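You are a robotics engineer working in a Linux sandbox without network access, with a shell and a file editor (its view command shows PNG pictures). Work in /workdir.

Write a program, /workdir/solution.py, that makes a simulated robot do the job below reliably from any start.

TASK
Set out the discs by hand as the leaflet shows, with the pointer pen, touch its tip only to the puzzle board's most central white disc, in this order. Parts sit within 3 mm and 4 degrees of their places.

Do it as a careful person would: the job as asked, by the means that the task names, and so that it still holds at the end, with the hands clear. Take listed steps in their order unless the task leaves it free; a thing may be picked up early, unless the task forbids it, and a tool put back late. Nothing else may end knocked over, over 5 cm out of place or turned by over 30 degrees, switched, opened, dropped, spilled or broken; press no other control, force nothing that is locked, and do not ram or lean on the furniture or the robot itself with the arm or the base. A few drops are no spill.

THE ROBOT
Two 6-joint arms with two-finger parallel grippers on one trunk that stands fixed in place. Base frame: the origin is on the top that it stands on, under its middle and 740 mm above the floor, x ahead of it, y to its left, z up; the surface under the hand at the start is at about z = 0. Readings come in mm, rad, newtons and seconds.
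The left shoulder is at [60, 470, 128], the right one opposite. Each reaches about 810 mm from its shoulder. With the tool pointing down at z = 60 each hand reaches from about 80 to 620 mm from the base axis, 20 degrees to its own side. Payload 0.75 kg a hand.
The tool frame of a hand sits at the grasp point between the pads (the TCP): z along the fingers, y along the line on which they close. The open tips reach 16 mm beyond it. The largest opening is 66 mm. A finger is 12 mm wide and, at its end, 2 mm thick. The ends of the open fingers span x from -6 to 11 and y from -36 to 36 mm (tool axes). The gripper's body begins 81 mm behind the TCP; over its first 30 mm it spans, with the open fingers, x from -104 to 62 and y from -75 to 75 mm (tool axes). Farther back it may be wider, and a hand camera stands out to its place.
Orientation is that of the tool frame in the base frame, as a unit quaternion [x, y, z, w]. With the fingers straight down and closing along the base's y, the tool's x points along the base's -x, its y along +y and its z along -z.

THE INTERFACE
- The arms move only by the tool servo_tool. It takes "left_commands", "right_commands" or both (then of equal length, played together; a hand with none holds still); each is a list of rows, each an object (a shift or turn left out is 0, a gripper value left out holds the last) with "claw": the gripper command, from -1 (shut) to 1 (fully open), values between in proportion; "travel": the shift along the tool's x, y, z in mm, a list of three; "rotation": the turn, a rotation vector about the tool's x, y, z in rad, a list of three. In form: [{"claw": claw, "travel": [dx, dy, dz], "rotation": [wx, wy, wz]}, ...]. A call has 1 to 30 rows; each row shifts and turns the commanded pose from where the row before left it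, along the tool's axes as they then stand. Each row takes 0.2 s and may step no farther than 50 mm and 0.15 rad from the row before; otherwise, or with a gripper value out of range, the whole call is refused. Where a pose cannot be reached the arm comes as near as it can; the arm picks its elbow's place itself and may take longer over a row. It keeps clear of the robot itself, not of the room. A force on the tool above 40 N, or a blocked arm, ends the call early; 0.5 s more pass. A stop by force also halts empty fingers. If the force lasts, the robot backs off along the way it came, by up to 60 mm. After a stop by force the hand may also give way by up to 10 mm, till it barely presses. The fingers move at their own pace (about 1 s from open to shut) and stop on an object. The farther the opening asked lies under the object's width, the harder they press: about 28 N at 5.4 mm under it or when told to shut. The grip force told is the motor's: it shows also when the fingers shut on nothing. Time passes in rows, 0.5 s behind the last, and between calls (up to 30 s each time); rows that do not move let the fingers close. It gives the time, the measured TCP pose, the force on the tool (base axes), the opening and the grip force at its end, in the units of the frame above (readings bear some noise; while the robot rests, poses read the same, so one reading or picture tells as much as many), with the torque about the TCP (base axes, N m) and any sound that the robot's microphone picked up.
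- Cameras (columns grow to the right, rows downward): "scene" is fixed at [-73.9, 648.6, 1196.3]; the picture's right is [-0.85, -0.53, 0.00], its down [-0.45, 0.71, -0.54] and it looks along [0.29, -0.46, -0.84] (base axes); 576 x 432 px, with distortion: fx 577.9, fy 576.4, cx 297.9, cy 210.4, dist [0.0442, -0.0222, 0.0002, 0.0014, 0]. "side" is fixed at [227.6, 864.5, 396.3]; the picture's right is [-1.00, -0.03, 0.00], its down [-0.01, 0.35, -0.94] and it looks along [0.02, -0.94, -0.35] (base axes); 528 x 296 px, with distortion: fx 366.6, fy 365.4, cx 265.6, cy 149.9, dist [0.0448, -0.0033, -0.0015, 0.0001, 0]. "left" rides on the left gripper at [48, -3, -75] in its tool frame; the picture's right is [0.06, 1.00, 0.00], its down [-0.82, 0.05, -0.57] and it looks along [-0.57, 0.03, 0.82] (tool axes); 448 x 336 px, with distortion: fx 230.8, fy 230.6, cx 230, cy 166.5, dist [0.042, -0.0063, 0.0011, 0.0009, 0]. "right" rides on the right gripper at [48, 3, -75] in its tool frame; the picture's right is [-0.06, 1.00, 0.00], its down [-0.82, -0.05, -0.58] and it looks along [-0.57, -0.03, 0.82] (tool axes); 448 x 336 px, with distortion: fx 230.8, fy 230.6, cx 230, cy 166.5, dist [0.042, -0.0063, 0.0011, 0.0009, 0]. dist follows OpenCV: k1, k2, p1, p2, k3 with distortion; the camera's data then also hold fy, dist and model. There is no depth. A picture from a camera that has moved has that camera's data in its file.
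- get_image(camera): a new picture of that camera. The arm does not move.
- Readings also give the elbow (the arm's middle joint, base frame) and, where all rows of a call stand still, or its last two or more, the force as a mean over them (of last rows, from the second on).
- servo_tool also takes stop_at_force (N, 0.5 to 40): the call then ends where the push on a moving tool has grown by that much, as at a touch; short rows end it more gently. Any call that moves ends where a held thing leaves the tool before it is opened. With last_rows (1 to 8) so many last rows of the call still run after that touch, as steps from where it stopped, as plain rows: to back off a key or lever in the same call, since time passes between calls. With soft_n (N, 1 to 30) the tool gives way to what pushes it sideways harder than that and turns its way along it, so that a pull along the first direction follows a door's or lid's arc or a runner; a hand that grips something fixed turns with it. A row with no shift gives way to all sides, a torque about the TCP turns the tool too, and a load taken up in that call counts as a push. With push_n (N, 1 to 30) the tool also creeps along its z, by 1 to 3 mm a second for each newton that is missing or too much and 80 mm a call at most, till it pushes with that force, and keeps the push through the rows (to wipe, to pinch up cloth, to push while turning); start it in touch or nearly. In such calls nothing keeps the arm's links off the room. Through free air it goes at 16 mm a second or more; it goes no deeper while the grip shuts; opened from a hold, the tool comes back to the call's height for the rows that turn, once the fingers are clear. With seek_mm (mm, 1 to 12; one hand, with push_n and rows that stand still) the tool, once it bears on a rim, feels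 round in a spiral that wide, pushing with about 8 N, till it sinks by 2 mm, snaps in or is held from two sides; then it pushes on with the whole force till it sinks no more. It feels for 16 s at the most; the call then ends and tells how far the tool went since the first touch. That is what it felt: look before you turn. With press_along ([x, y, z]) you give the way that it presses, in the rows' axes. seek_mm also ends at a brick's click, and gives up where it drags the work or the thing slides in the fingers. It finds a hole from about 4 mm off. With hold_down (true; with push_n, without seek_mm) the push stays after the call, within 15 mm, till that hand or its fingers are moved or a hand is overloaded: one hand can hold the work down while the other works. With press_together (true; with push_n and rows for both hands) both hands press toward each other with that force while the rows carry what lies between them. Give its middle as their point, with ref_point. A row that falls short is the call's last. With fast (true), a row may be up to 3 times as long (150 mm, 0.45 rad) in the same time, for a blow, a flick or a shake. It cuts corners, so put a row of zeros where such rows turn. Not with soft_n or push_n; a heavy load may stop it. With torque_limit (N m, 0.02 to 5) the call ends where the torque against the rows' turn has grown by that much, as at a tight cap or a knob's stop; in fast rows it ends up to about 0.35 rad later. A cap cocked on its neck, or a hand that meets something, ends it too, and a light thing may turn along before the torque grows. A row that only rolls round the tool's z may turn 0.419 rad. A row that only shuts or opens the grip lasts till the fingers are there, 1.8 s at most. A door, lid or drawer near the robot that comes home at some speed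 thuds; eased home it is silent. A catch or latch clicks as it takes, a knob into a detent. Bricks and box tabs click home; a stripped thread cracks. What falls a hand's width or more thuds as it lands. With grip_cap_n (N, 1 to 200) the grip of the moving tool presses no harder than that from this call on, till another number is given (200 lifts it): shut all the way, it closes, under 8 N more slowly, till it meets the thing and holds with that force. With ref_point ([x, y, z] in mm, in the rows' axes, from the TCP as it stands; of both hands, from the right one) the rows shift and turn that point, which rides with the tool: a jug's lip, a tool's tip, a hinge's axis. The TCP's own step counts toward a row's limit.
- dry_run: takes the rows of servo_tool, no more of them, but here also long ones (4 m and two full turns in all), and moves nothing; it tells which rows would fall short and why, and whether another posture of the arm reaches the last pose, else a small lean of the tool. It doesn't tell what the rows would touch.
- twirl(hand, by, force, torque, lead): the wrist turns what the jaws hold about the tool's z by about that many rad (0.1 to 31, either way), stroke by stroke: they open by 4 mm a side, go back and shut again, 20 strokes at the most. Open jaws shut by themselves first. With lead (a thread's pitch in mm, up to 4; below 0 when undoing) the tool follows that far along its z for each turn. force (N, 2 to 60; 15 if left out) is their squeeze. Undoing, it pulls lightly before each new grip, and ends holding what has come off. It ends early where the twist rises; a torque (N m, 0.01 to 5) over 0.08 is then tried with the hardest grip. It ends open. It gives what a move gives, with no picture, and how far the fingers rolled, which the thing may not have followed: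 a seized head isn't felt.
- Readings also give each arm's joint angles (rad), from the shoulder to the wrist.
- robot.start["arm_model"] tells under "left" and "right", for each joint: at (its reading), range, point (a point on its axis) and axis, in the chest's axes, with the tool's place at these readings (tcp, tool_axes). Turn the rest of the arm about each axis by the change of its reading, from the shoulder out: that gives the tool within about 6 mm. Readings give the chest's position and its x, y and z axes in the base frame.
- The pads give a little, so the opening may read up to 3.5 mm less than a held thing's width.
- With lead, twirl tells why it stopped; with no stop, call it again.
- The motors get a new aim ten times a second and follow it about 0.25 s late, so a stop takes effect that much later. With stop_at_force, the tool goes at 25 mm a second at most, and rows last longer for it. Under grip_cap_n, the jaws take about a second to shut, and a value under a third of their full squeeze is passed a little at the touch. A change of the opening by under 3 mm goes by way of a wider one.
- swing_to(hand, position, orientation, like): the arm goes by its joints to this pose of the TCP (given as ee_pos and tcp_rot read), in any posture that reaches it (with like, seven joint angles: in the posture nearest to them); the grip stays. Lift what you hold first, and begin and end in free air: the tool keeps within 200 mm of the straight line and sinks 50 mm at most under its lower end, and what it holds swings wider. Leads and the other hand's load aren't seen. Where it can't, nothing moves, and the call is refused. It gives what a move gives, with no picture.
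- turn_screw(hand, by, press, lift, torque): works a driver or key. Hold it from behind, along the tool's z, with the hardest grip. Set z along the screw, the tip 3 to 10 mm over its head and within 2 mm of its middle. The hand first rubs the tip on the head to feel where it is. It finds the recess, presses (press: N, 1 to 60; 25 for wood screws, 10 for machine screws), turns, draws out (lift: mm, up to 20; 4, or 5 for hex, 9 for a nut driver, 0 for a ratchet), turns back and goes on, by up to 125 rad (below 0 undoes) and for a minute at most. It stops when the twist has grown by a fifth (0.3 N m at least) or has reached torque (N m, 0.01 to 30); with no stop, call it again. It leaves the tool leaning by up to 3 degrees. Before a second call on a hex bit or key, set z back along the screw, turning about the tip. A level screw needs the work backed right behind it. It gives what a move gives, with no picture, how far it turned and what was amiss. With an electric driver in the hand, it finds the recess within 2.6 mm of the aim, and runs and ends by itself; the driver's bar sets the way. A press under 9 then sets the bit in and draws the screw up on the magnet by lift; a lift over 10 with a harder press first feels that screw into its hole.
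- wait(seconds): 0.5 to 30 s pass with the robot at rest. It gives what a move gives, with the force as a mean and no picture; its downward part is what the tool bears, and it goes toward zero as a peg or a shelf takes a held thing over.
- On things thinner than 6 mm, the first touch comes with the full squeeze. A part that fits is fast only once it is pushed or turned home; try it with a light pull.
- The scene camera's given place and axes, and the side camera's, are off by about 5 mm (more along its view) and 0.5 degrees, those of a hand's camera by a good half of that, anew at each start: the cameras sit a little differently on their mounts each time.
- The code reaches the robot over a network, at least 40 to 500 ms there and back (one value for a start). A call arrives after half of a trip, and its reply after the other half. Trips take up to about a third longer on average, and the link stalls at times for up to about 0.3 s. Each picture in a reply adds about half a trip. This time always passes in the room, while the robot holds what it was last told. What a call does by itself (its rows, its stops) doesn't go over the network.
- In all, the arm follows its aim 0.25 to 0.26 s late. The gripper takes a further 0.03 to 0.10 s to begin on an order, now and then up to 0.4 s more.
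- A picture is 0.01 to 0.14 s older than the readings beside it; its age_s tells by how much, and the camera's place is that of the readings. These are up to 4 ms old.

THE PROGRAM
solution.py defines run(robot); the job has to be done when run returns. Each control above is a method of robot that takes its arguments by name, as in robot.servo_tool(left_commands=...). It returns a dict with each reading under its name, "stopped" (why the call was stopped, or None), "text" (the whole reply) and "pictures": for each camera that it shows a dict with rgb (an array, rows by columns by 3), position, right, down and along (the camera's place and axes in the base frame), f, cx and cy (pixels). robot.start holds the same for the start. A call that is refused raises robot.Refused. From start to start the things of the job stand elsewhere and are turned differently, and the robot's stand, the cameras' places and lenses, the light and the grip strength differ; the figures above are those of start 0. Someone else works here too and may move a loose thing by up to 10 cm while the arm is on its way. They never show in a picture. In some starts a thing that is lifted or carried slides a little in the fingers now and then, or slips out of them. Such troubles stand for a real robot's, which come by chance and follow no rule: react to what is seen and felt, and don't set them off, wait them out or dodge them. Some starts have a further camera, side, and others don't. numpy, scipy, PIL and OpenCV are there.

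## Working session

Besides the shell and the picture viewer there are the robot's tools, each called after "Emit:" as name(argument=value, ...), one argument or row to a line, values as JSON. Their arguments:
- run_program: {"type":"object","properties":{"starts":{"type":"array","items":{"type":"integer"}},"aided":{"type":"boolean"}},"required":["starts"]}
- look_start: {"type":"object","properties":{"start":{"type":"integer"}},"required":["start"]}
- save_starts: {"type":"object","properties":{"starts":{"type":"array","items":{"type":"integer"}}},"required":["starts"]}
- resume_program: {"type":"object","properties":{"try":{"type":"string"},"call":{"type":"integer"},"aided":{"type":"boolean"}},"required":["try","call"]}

Start 0 reads:
time_s: 0.0
left_ee_pos: [287.1, 1.3, 209.0]
left_tcp_rot: [0.004, 1.0, 0.01, -0.005]
left_ft_force: [0.6, 0.5, 0.6]
left_moment: [-0.02, -0.01, -0.01]
left_opening: 66.0
left_gripper_force: 0.0
left_joint angles: [1.119, 0.705, 0.0, 0.559, 0.002, 1.902, 1.11]
left_elbow: [165.0, 253.9, 318.0]
right_ee_pos: [363.2, -276.7, 238.5]
right_tcp_rot: [-0.002, 1.0, -0.004, -0.008]
right_ft_force: [-0.3, -0.3, -0.2]
right_moment: [0.0, -0.03, 0.01]
right_opening: 66.0
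right_gripper_force: 0.0
right_joint angles: [0.567, 0.012, 0.0, 1.522, 0.002, 1.625, 0.562]
right_elbow: [112.9, -435.9, 426.9]
chest position: [-0.1, 0.0, 127.9]
chest axes: [[1.0, -0.0002, 0.0], [0.0002, 1.0, 0.0], [0.0, 0.0, 1.0]]
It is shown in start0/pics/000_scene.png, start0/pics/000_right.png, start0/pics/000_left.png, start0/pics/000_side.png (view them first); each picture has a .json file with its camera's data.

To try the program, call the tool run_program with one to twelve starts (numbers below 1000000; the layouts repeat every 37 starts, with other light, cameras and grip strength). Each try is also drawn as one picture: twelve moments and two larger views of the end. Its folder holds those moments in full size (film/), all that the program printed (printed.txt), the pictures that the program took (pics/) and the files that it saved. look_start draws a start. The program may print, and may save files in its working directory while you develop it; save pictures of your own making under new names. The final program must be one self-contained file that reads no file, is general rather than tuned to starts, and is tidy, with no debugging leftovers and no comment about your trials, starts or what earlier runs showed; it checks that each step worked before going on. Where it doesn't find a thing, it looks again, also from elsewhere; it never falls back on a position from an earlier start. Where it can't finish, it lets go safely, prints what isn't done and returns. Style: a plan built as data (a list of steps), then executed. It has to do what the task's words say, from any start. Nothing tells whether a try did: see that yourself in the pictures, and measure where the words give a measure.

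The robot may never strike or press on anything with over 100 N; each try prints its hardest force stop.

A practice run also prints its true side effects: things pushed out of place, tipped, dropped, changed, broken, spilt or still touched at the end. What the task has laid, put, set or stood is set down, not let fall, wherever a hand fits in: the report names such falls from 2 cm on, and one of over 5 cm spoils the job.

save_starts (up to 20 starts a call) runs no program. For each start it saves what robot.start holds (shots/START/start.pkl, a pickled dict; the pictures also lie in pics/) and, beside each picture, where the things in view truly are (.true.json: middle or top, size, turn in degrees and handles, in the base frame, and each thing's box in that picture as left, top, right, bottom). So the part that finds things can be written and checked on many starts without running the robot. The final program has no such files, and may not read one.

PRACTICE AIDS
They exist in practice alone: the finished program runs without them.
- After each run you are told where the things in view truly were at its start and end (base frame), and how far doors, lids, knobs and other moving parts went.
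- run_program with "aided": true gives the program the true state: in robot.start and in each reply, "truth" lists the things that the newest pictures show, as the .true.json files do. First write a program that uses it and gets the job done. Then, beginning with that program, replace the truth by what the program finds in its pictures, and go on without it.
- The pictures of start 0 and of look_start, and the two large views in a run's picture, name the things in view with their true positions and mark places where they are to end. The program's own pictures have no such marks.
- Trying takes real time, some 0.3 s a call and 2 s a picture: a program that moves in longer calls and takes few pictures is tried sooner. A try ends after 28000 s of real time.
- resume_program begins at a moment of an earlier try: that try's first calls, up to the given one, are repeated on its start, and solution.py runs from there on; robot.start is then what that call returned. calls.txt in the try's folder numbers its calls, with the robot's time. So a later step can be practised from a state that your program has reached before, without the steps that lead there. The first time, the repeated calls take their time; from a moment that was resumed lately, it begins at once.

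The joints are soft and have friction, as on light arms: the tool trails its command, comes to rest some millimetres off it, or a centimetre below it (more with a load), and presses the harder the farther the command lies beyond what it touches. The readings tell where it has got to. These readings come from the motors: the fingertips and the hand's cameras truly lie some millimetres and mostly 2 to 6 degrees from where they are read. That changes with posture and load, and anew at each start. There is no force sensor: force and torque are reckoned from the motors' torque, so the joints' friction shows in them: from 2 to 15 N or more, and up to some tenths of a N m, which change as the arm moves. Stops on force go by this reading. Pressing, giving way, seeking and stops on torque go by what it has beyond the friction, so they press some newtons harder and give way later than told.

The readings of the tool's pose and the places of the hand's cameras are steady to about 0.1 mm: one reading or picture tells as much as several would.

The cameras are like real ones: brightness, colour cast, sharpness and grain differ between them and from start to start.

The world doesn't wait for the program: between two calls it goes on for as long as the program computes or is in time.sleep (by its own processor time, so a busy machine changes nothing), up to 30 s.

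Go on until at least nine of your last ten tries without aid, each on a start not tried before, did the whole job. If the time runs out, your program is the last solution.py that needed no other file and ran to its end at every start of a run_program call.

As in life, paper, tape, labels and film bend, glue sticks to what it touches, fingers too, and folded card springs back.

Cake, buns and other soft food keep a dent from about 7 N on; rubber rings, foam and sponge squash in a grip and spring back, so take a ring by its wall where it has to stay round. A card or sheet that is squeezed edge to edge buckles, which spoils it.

```bash
cd /workdir; ls -laR . | head -50; cat start0/pics/*.json; nproc; free -g; python3 -V; python3 -c "import cv2, scipy, numpy; print(cv2.__version__, scipy.__version__, numpy.__version__)"
```

```text
.:
total 16
drwxr-xr-x  4 agent agent 4096 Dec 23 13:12 .
drwxr-xr-x 22 root  root  4096 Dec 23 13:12 ..
drwxr-xr-x  2 agent agent 4096 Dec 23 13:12 pics
drwxr-xr-x  3 agent agent 4096 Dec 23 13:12 start0

./pics:
total 8
drwxr-xr-x 2 agent agent 4096 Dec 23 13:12 .
drwxr-xr-x 4 agent agent 4096 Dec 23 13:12 ..

./start0:
total 12
drwxr-xr-x 3 agent agent 4096 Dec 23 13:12 .
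drwxr-xr-x 4 agent agent 4096 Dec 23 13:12 ..
drwxr-xr-x 2 agent agent 4096 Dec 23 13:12 pics

./start0/pics:
total 1092
drwxr-xr-x 2 agent agent   4096 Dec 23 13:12 .
drwxr-xr-x 3 agent agent   4096 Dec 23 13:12 ..
-rw-r--r-- 1 agent agent    270 Jan  1  1970 000_left.json
-rw-r--r-- 1 agent agent 236546 Jan  1  1970 000_left.png
-rw-r--r-- 1 agent agent    275 Jan  1  1970 000_right.json
-rw-r--r-- 1 agent agent 206620 Jan  1  1970 000_right.png
-rw-r--r-- 1 agent agent    275 Jan  1  1970 000_scene.json
-rw-r--r-- 1 agent agent 401388 Jan  1  1970 000_scene.png
-rw-r--r-- 1 agent agent    274 Jan  1  1970 000_side.json
-rw-r--r-- 1 agent agent 244115 Jan  1  1970 000_side.png
{"position": [240.8, -2.9, 284.8], "right": [-0.0524, 0.9984, 0.0215], "down": [0.8226, 0.031, 0.5678], "along": [0.5663, 0.0474, -0.8229], "f": 230.8, "cx": 230.0, "cy": 166.5, "fy": 230.6, "dist": [0.042, -0.0063, 0.0011, 0.0009, 0], "model": "radial", "age_s": 0.017}{"position": [317.2, -273.3, 314.0], "right": [0.0546, 0.9985, -0.0102], "down": [0.8247, -0.0393, 0.5642], "along": [0.5629, -0.0392, -0.8256], "f": 230.8, "cx": 230.0, "cy": 166.5, "fy": 230.6, "dist": [0.042, -0.0063, 0.0011, 0.0009, 0], "model": "radial", "age_s": 0.045}{"position": [-73.9, 648.6, 1196.3], "right": [-0.8459, -0.5333, 0.0], "down": [-0.4476, 0.7101, -0.5435], "along": [0.2899, -0.4598, -0.8394], "f": 577.9, "cx": 297.9, "cy": 210.4, "fy": 576.4, "dist": [0.0442, -0.0222, 0.0002, 0.0014, 0], "model": "radial", "age_s": 0.028}{"position": [227.6, 864.5, 396.3], "right": [-0.9997, -0.0252, 0.0], "down": [-0.0087, 0.3463, -0.9381], "along": [0.0237, -0.9378, -0.3464], "f": 366.6, "cx": 265.6, "cy": 149.9, "fy": 365.4, "dist": [0.0448, -0.0033, -0.0015, 0.0001, 0], "model": "radial", "age_s": 0.02}2
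               total        used        free      shared  buff/cache   available
Mem:               3           0           3           0           0           3
Swap:              0           0           0
Python 3.13.15
4.12.0 1.16.1 2.3.5
```

View /workdir/start0/pics/000_scene.png

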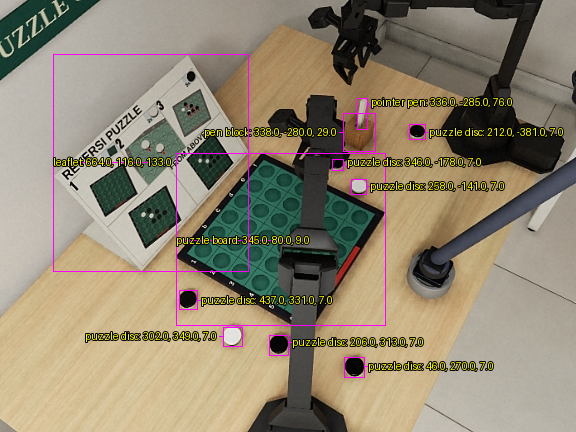

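View /workdir/start0/pics/000_right.png

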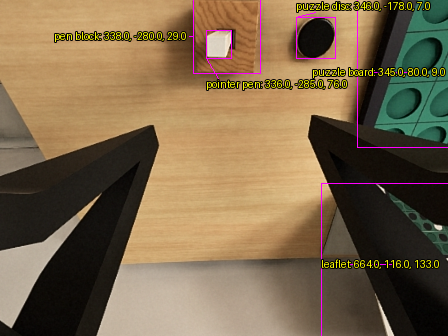

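View /workdir/start0/pics/000_left.png

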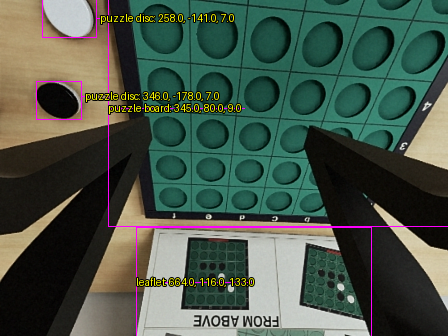

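View /workdir/start0/pics/000_side.png

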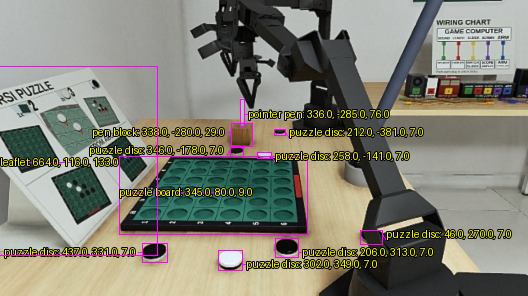

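Emit:
save_starts(
  starts=[0,1,2,3,4,5,6,7,8,9,10,11,12,13,14,15,16,17,18,19],
)

```text
shots/0: start.pkl, pics/000_scene.true.json, pics/000_right.true.json, pics/000_left.true.json, pics/000_side.true.json
shots/1: start.pkl, pics/000_scene.true.json, pics/000_right.true.json, pics/000_left.true.json, pics/000_side.true.json
shots/2: start.pkl, pics/000_scene.true.json, pics/000_right.true.json, pics/000_left.true.json, pics/000_side.true.json
shots/3: start.pkl, pics/000_scene.true.json, pics/000_right.true.json, pics/000_left.true.json, pics/000_side.true.json
shots/4: start.pkl, pics/000_scene.true.json, pics/000_right.true.json, pics/000_left.true.json, pics/000_side.true.json
shots/5: start.pkl, pics/000_scene.true.json, pics/000_right.true.json, pics/000_left.true.json, pics/000_side.true.json
shots/6: start.pkl, pics/000_scene.true.json, pics/000_right.true.json, pics/000_left.true.json, pics/000_side.true.json
shots/7: start.pkl, pics/000_scene.true.json, pics/000_right.true.json, pics/000_left.true.json, pics/000_side.true.json
shots/8: start.pkl, pics/000_scene.true.json, pics/000_right.true.json, pics/000_left.true.json, pics/000_side.true.json
shots/9: start.pkl, pics/000_scene.true.json, pics/000_right.true.json, pics/000_left.true.json, pics/000_side.true.json
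shots/10: start.pkl, pics/000_scene.true.json, pics/000_right.true.json, pics/000_left.true.json, pics/000_side.true.json
shots/11: start.pkl, pics/000_scene.true.json, pics/000_right.true.json, pics/000_left.true.json, pics/000_side.true.json
shots/12: start.pkl, pics/000_scene.true.json, pics/000_right.true.json, pics/000_left.true.json, pics/000_side.true.json
shots/13: start.pkl, pics/000_scene.true.json, pics/000_right.true.json, pics/000_left.true.json, pics/000_side.true.json
shots/14: start.pkl, pics/000_scene.true.json, pics/000_right.true.json, pics/000_left.true.json, pics/000_side.true.json
shots/15: start.pkl, pics/000_scene.true.json, pics/000_right.true.json, pics/000_left.true.json, pics/000_side.true.json
shots/16: start.pkl, pics/000_scene.true.json, pics/000_right.true.json, pics/000_left.true.json, pics/000_side.true.json
shots/17: start.pkl, pics/000_scene.true.json, pics/000_right.true.json, pics/000_left.true.json, pics/000_side.true.json
shots/18: start.pkl, pics/000_scene.true.json, pics/000_right.true.json, pics/000_left.true.json, pics/000_side.true.json
shots/19: start.pkl, pics/000_scene.true.json, pics/000_right.true.json, pics/000_left.true.json, pics/000_side.true.json
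```

Emit:
look_start(
  start=1,
)

```text
time_s: 0.0
left_ee_pos: [287.2, -7.2, 209.0]
left_tcp_rot: [0.005, 1.0, 0.01, -0.005]
left_ft_force: [-0.5, -1.2, -0.3]
left_moment: [-0.03, 0.02, 0.01]
left_opening: 66.0
left_gripper_force: 0.1
left_joint angles: [1.126, 0.789, 0.0, 0.401, 0.0, 1.976, 1.117]
left_elbow: [170.0, 239.8, 297.0]
right_ee_pos: [303.9, -288.2, 332.0]
right_tcp_rot: [-0.002, 1.0, -0.005, -0.008]
right_ft_force: [-0.5, -0.1, 0.1]
right_moment: [-0.02, -0.03, -0.03]
right_opening: 66.0
right_gripper_force: 0.0
right_joint angles: [0.641, -0.115, 0.0, 1.351, 0.0, 1.925, 0.637]
right_elbow: [80.1, -455.2, 433.0]
chest position: [0.1, 0.1, 128.0]
chest axes: [[1.0, 0.0, 0.0], [0.0, 1.0, 0.0], [0.0, 0.0, 1.0]]
pictures: runs/002_start1/pics/000_scene.png, runs/002_start1/pics/000_right.png, runs/002_start1/pics/000_left.png, runs/002_start1/pics/000_side.png
```

Emit:
save_starts(
  starts=[20,21,22,23,24,25,26,27,28,29,30,31,32,33,34,35,36,37,38,39],
)

```text
shots/20: start.pkl, pics/000_scene.true.json, pics/000_right.true.json, pics/000_left.true.json, pics/000_side.true.json
shots/21: start.pkl, pics/000_scene.true.json, pics/000_right.true.json, pics/000_left.true.json, pics/000_side.true.json
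shots/22: start.pkl, pics/000_scene.true.json, pics/000_right.true.json, pics/000_left.true.json, pics/000_side.true.json
shots/23: start.pkl, pics/000_scene.true.json, pics/000_right.true.json, pics/000_left.true.json, pics/000_side.true.json
shots/24: start.pkl, pics/000_scene.true.json, pics/000_right.true.json, pics/000_left.true.json, pics/000_side.true.json
shots/25: start.pkl, pics/000_scene.true.json, pics/000_right.true.json, pics/000_left.true.json, pics/000_side.true.json
shots/26: start.pkl, pics/000_scene.true.json, pics/000_right.true.json, pics/000_left.true.json, pics/000_side.true.json
shots/27: start.pkl, pics/000_scene.true.json, pics/000_right.true.json, pics/000_left.true.json, pics/000_side.true.json
shots/28: start.pkl, pics/000_scene.true.json, pics/000_right.true.json, pics/000_left.true.json, pics/000_side.true.json
shots/29: start.pkl, pics/000_scene.true.json, pics/000_right.true.json, pics/000_left.true.json, pics/000_side.true.json
shots/30: start.pkl, pics/000_scene.true.json, pics/000_right.true.json, pics/000_left.true.json, pics/000_side.true.json
shots/31: start.pkl, pics/000_scene.true.json, pics/000_right.true.json, pics/000_left.true.json, pics/000_side.true.json
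shots/32: start.pkl, pics/000_scene.true.json, pics/000_right.true.json, pics/000_left.true.json, pics/000_side.true.json
shots/33: start.pkl, pics/000_scene.true.json, pics/000_right.true.json, pics/000_left.true.json, pics/000_side.true.json
shots/34: start.pkl, pics/000_scene.true.json, pics/000_right.true.json, pics/000_left.true.json, pics/000_side.true.json
shots/35: start.pkl, pics/000_scene.true.json, pics/000_right.true.json, pics/000_left.true.json, pics/000_side.true.json
shots/36: start.pkl, pics/000_scene.true.json, pics/000_right.true.json, pics/000_left.true.json, pics/000_side.true.json
shots/37: start.pkl, pics/000_scene.true.json, pics/000_right.true.json, pics/000_left.true.json, pics/000_side.true.json
shots/38: start.pkl, pics/000_scene.true.json, pics/000_right.true.json, pics/000_left.true.json, pics/000_side.true.json
shots/39: start.pkl, pics/000_scene.true.json, pics/000_right.true.json, pics/000_left.true.json, pics/000_side.true.json
```

```bash
cd /workdir; ls -R shots/0; cat shots/0/pics/000_scene.true.json; echo; python3 -c "
import pickle
d=pickle.load(open('shots/0/start.pkl','rb'))
for k,v in d.items():
    if k=='pictures':
        for c,p in v.items(): print(c,{a:(b if a!='rgb' else b.shape) for a,b in p.items()})
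    else: print(k,repr(v))
"
```

```text
shots/0:
pics
start.pkl

shots/0/pics:
000_left.json
000_left.png
000_left.true.json
000_right.json
000_right.png
000_right.true.json
000_scene.json
000_scene.png
000_scene.true.json
000_side.json
000_side.png
000_side.true.json
{"time_s": 0.0, "things": [{"name": "puzzle board", "centre": [345.0, 80.0, 9.0], "size": [360.0, 360.0, 18.0], "yaw": -90.0, "tilt": 0, "foot_top_z": [0.0, 18.0], "box": [176, 153, 385, 325]}, {"name": "puzzle disc", "centre": [258.0, -141.0, 7.0], "size": [40.0, 40.0, 13.0], "yaw": -87.0, "tilt": 180, "foot_top_z": [0.0, 13.0], "box": [351, 179, 366, 194]}, {"name": "puzzle disc", "centre": [206.0, 313.0, 7.0], "size": [40.0, 40.0, 13.0], "yaw": -112.0, "tilt": 0, "foot_top_z": [0.0, 13.0], "box": [269, 335, 288, 355]}, {"name": "puzzle disc", "centre": [302.0, 349.0, 7.0], "size": [40.0, 40.0, 13.0], "yaw": -98.0, "tilt": 180, "foot_top_z": [0.0, 13.0], "box": [223, 327, 242, 346]}, {"name": "puzzle disc", "centre": [212.0, -381.0, 7.0], "size": [40.0, 40.0, 13.0], "yaw": -52.0, "tilt": 0, "foot_top_z": [0.0, 13.0], "box": [409, 124, 425, 139]}, {"name": "puzzle disc", "centre": [437.0, 331.0, 7.0], "size": [40.0, 40.0, 13.0], "yaw": 118.0, "tilt": 0, "foot_top_z": [0.0, 13.0], "box": [179, 290, 197, 309]}, {"name": "puzzle disc", "centre": [346.0, -178.0, 7.0], "size": [40.0, 40.0, 13.0], "yaw": -39.0, "tilt": 0, "foot_top_z": [0.0, 13.0], "box": [332, 159, 343, 170]}, {"name": "puzzle disc", "centre": [46.0, 270.0, 7.0], "size": [40.0, 40.0, 13.0], "yaw": 135.0, "tilt": 0, "foot_top_z": [0.0, 13.0], "box": [344, 357, 364, 377]}, {"name": "pointer pen", "centre": [336.0, -285.0, 76.0], "size": [18.0, 12.0, 140.0], "yaw": -93.0, "tilt": 2, "foot_top_z": [6.0, 146.0], "box": [357, 98, 367, 129]}, {"name":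 "pen block", "centre": [338.0, -280.0, 29.0], "size": [60.0, 60.0, 58.0], "yaw": -93.0, "tilt": 0, "foot_top_z": [0.0, 58.0], "box": [343, 113, 375, 151]}, {"name": "leaflet", "centre": [664.0, 116.0, 133.0], "size": [420.0, 193.0, 265.0], "yaw": -92.0, "tilt": 0, "foot_top_z": [0.0, 265.0], "box": [53, 54, 248, 271]}]}
stopped None
text 'time_s: 0.0\nleft_ee_pos: [287.1, 1.3, 209.0]\nleft_tcp_rot: [0.004, 1.0, 0.01, -0.005]\nleft_ft_force: [0.6, 0.5, 0.6]\nleft_moment: [-0.02, -0.01, -0.01]\nleft_opening: 66.0\nleft_gripper_force: 0.0\nleft_joint angles: [1.119, 0.705, 0.0, 0.559, 0.002, 1.902, 1.11]\nleft_elbow: [165.0, 253.9, 318.0]\nright_ee_pos: [363.2, -276.7, 238.5]\nright_tcp_rot: [-0.002, 1.0, -0.004, -0.008]\nright_ft_force: [-0.3, -0.3, -0.2]\nright_moment: [0.0, -0.03, 0.01]\nright_opening: 66.0\nright_gripper_force: 0.0\nright_joint angles: [0.567, 0.012, 0.0, 1.522, 0.002, 1.625, 0.562]\nright_elbow: [112.9, -435.9, 426.9]\nchest position: [-0.1, 0.0, 127.9]\nchest axes: [[1.0, -0.0002, 0.0], [0.0002, 1.0, 0.0], [0.0, 0.0, 1.0]]'
time_s 0.0
left_ee_pos [287.1, 1.3, 209.0]
left_tcp_rot [0.004, 1.0, 0.01, -0.005]
left_ft_force [0.6, 0.5, 0.6]
left_moment [-0.02, -0.01, -0.01]
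left_opening 66.0
left_gripper_force 0.0
left_joint angles [1.119, 0.705, 0.0, 0.559, 0.002, 1.902, 1.11]
left_elbow [165.0, 253.9, 318.0]
right_ee_pos [363.2, -276.7, 238.5]
right_tcp_rot [-0.002, 1.0, -0.004, -0.008]
right_ft_force [-0.3, -0.3, -0.2]
right_moment [0.0, -0.03, 0.01]
right_opening 66.0
right_gripper_force 0.0
right_joint angles [0.567, 0.012, 0.0, 1.522, 0.002, 1.625, 0.562]
right_elbow [112.9, -435.9, 426.9]
chest position [-0.1, 0.0, 127.9]
chest axes [[1.0, -0.0002, 0.0], [0.0002, 1.0, 0.0], [0.0, 0.0, 1.0]]
scene {'position': array([ -73.9,  648.6, 1196.3]), 'right': array([-0.8459, -0.5333,  0.    ]), 'down': array([-0.4476,  0.7101, -0.5435]), 'along': array([ 0.2899, -0.4598, -0.8394]), 'f': 577.9, 'cx': 297.9, 'cy': 210.4, 'fy': 576.4, 'dist': array([ 0.0442, -0.0222,  0.0002,  0.0014,  0.    ]), 'model': 'radial', 'age_s': 0.028, 'rgb': (432, 576, 3)}
right {'position': array([ 317.2, -273.3,  314. ]), 'right': array([ 0.0546,  0.9985, -0.0102]), 'down': array([ 0.8247, -0.0393,  0.5642]), 'along': array([ 0.5629, -0.0392, -0.8256]), 'f': 230.8, 'cx': 230.0, 'cy': 166.5, 'fy': 230.6, 'dist': array([ 0.042 , -0.0063,  0.0011,  0.0009,  0.    ]), 'model': 'radial', 'age_s': 0.045, 'rgb': (336, 448, 3)}
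left {'position': array([240.8,  -2.9, 284.8]), 'right': array([-0.0524,  0.9984,  0.0215]), 'down': array([0.8226, 0.031 , 0.5678]), 'along': array([ 0.5663,  0.0474, -0.8229]), 'f': 230.8, 'cx': 230.0, 'cy': 166.5, 'fy': 230.6, 'dist': array([ 0.042 , -0.0063,  0.0011,  0.0009,  0.    ]), 'model': 'radial', 'age_s': 0.017, 'rgb': (336, 448, 3)}
side {'position': array([227.6, 864.5, 396.3]), 'right': array([-0.9997, -0.0252,  0.    ]), 'down': array([-0.0087,  0.3463, -0.9381]), 'along': array([ 0.0237, -0.9378, -0.3464]), 'f': 366.6, 'cx': 265.6, 'cy': 149.9, 'fy': 365.4, 'dist': array([ 0.0448, -0.0033, -0.0015,  0.0001,  0.    ]), 'model': 'radial', 'age_s': 0.02, 'rgb': (296, 528, 3)}
arm_model {'left': {'at': [1.11945, 0.70459, 0.0, 0.55885, 0.00105, 1.90241, 1.11038], 'range': [[-3.05433, 3.05433], [-1.81514, 1.22173], [0.0, 0.0], [0.03491, 3.10669], [-3.05433, 3.05433], [-1.8326, 2.19911], [-3.05433, 3.05433]], 'point': [[60.0, 470.0, -48.0], [60.0, 470.0, 0.0], [60.0, 470.0, 0.0], [164.6, 254.3, 190.0], [247.7, 82.8, 250.5], [289.3, -3.0, 280.8], [288.1, -0.8, 176.1]], 'axis': [[0.0, 0.0, -1.0], [0.8998, 0.4362, 0.0], [0.0, 0.0, 0.0], [0.8998, 0.4362, 0.0], [-0.4158, 0.8577, -0.3026], [0.9, 0.4359, -0.0009], [0.0114, -0.0214, 0.9997]], 'slides': [False, False, False, False, False, False, False], 'tcp': [287.1, 1.3, 81.1], 'tool_axes': [[-0.9999, 0.0084, 0.0108], [0.0087, 0.9997, 0.0213], [-0.0106, 0.0213, -0.9997]]}, 'right': {'at': [0.56688, 0.01257, 0.0, 1.5214, 0.00105, 1.6256, 0.56235], 'range': [[-3.05433, 3.05433], [-1.81514, 1.22173], [0.0, 0.0], [0.03491, 3.10669], [-3.05433, 3.05433], [-1.8326, 2.19911], [-3.05433, 3.05433]], 'point': [[60.0, -470.0, -48.0], [60.0, -470.0, 0.0], [60.0, -470.0, 0.0], [113.4, -436.0, 299.3], [282.0, -328.7, 306.6], [366.3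, -275.0, 310.3], [364.7, -275.9, 205.6]], 'axis': [[0.0, 0.0, 1.0], [-0.537, 0.8436, 0.0], [0.0, 0.0, 0.0], [-0.537, 0.8436, 0.0], [0.843, 0.5366, 0.0369], [-0.537, 0.8436, 0.001], [-0.0156, -0.0087, -0.9998]], 'slides': [False, False, False, False, False, False, False], 'tcp': [363.2, -276.8, 110.6], 'tool_axes': [[-0.9999, -0.0037, 0.0149], [-0.0038, 1.0, -0.0087], [-0.0148, -0.0087, -0.9999]]}}
```

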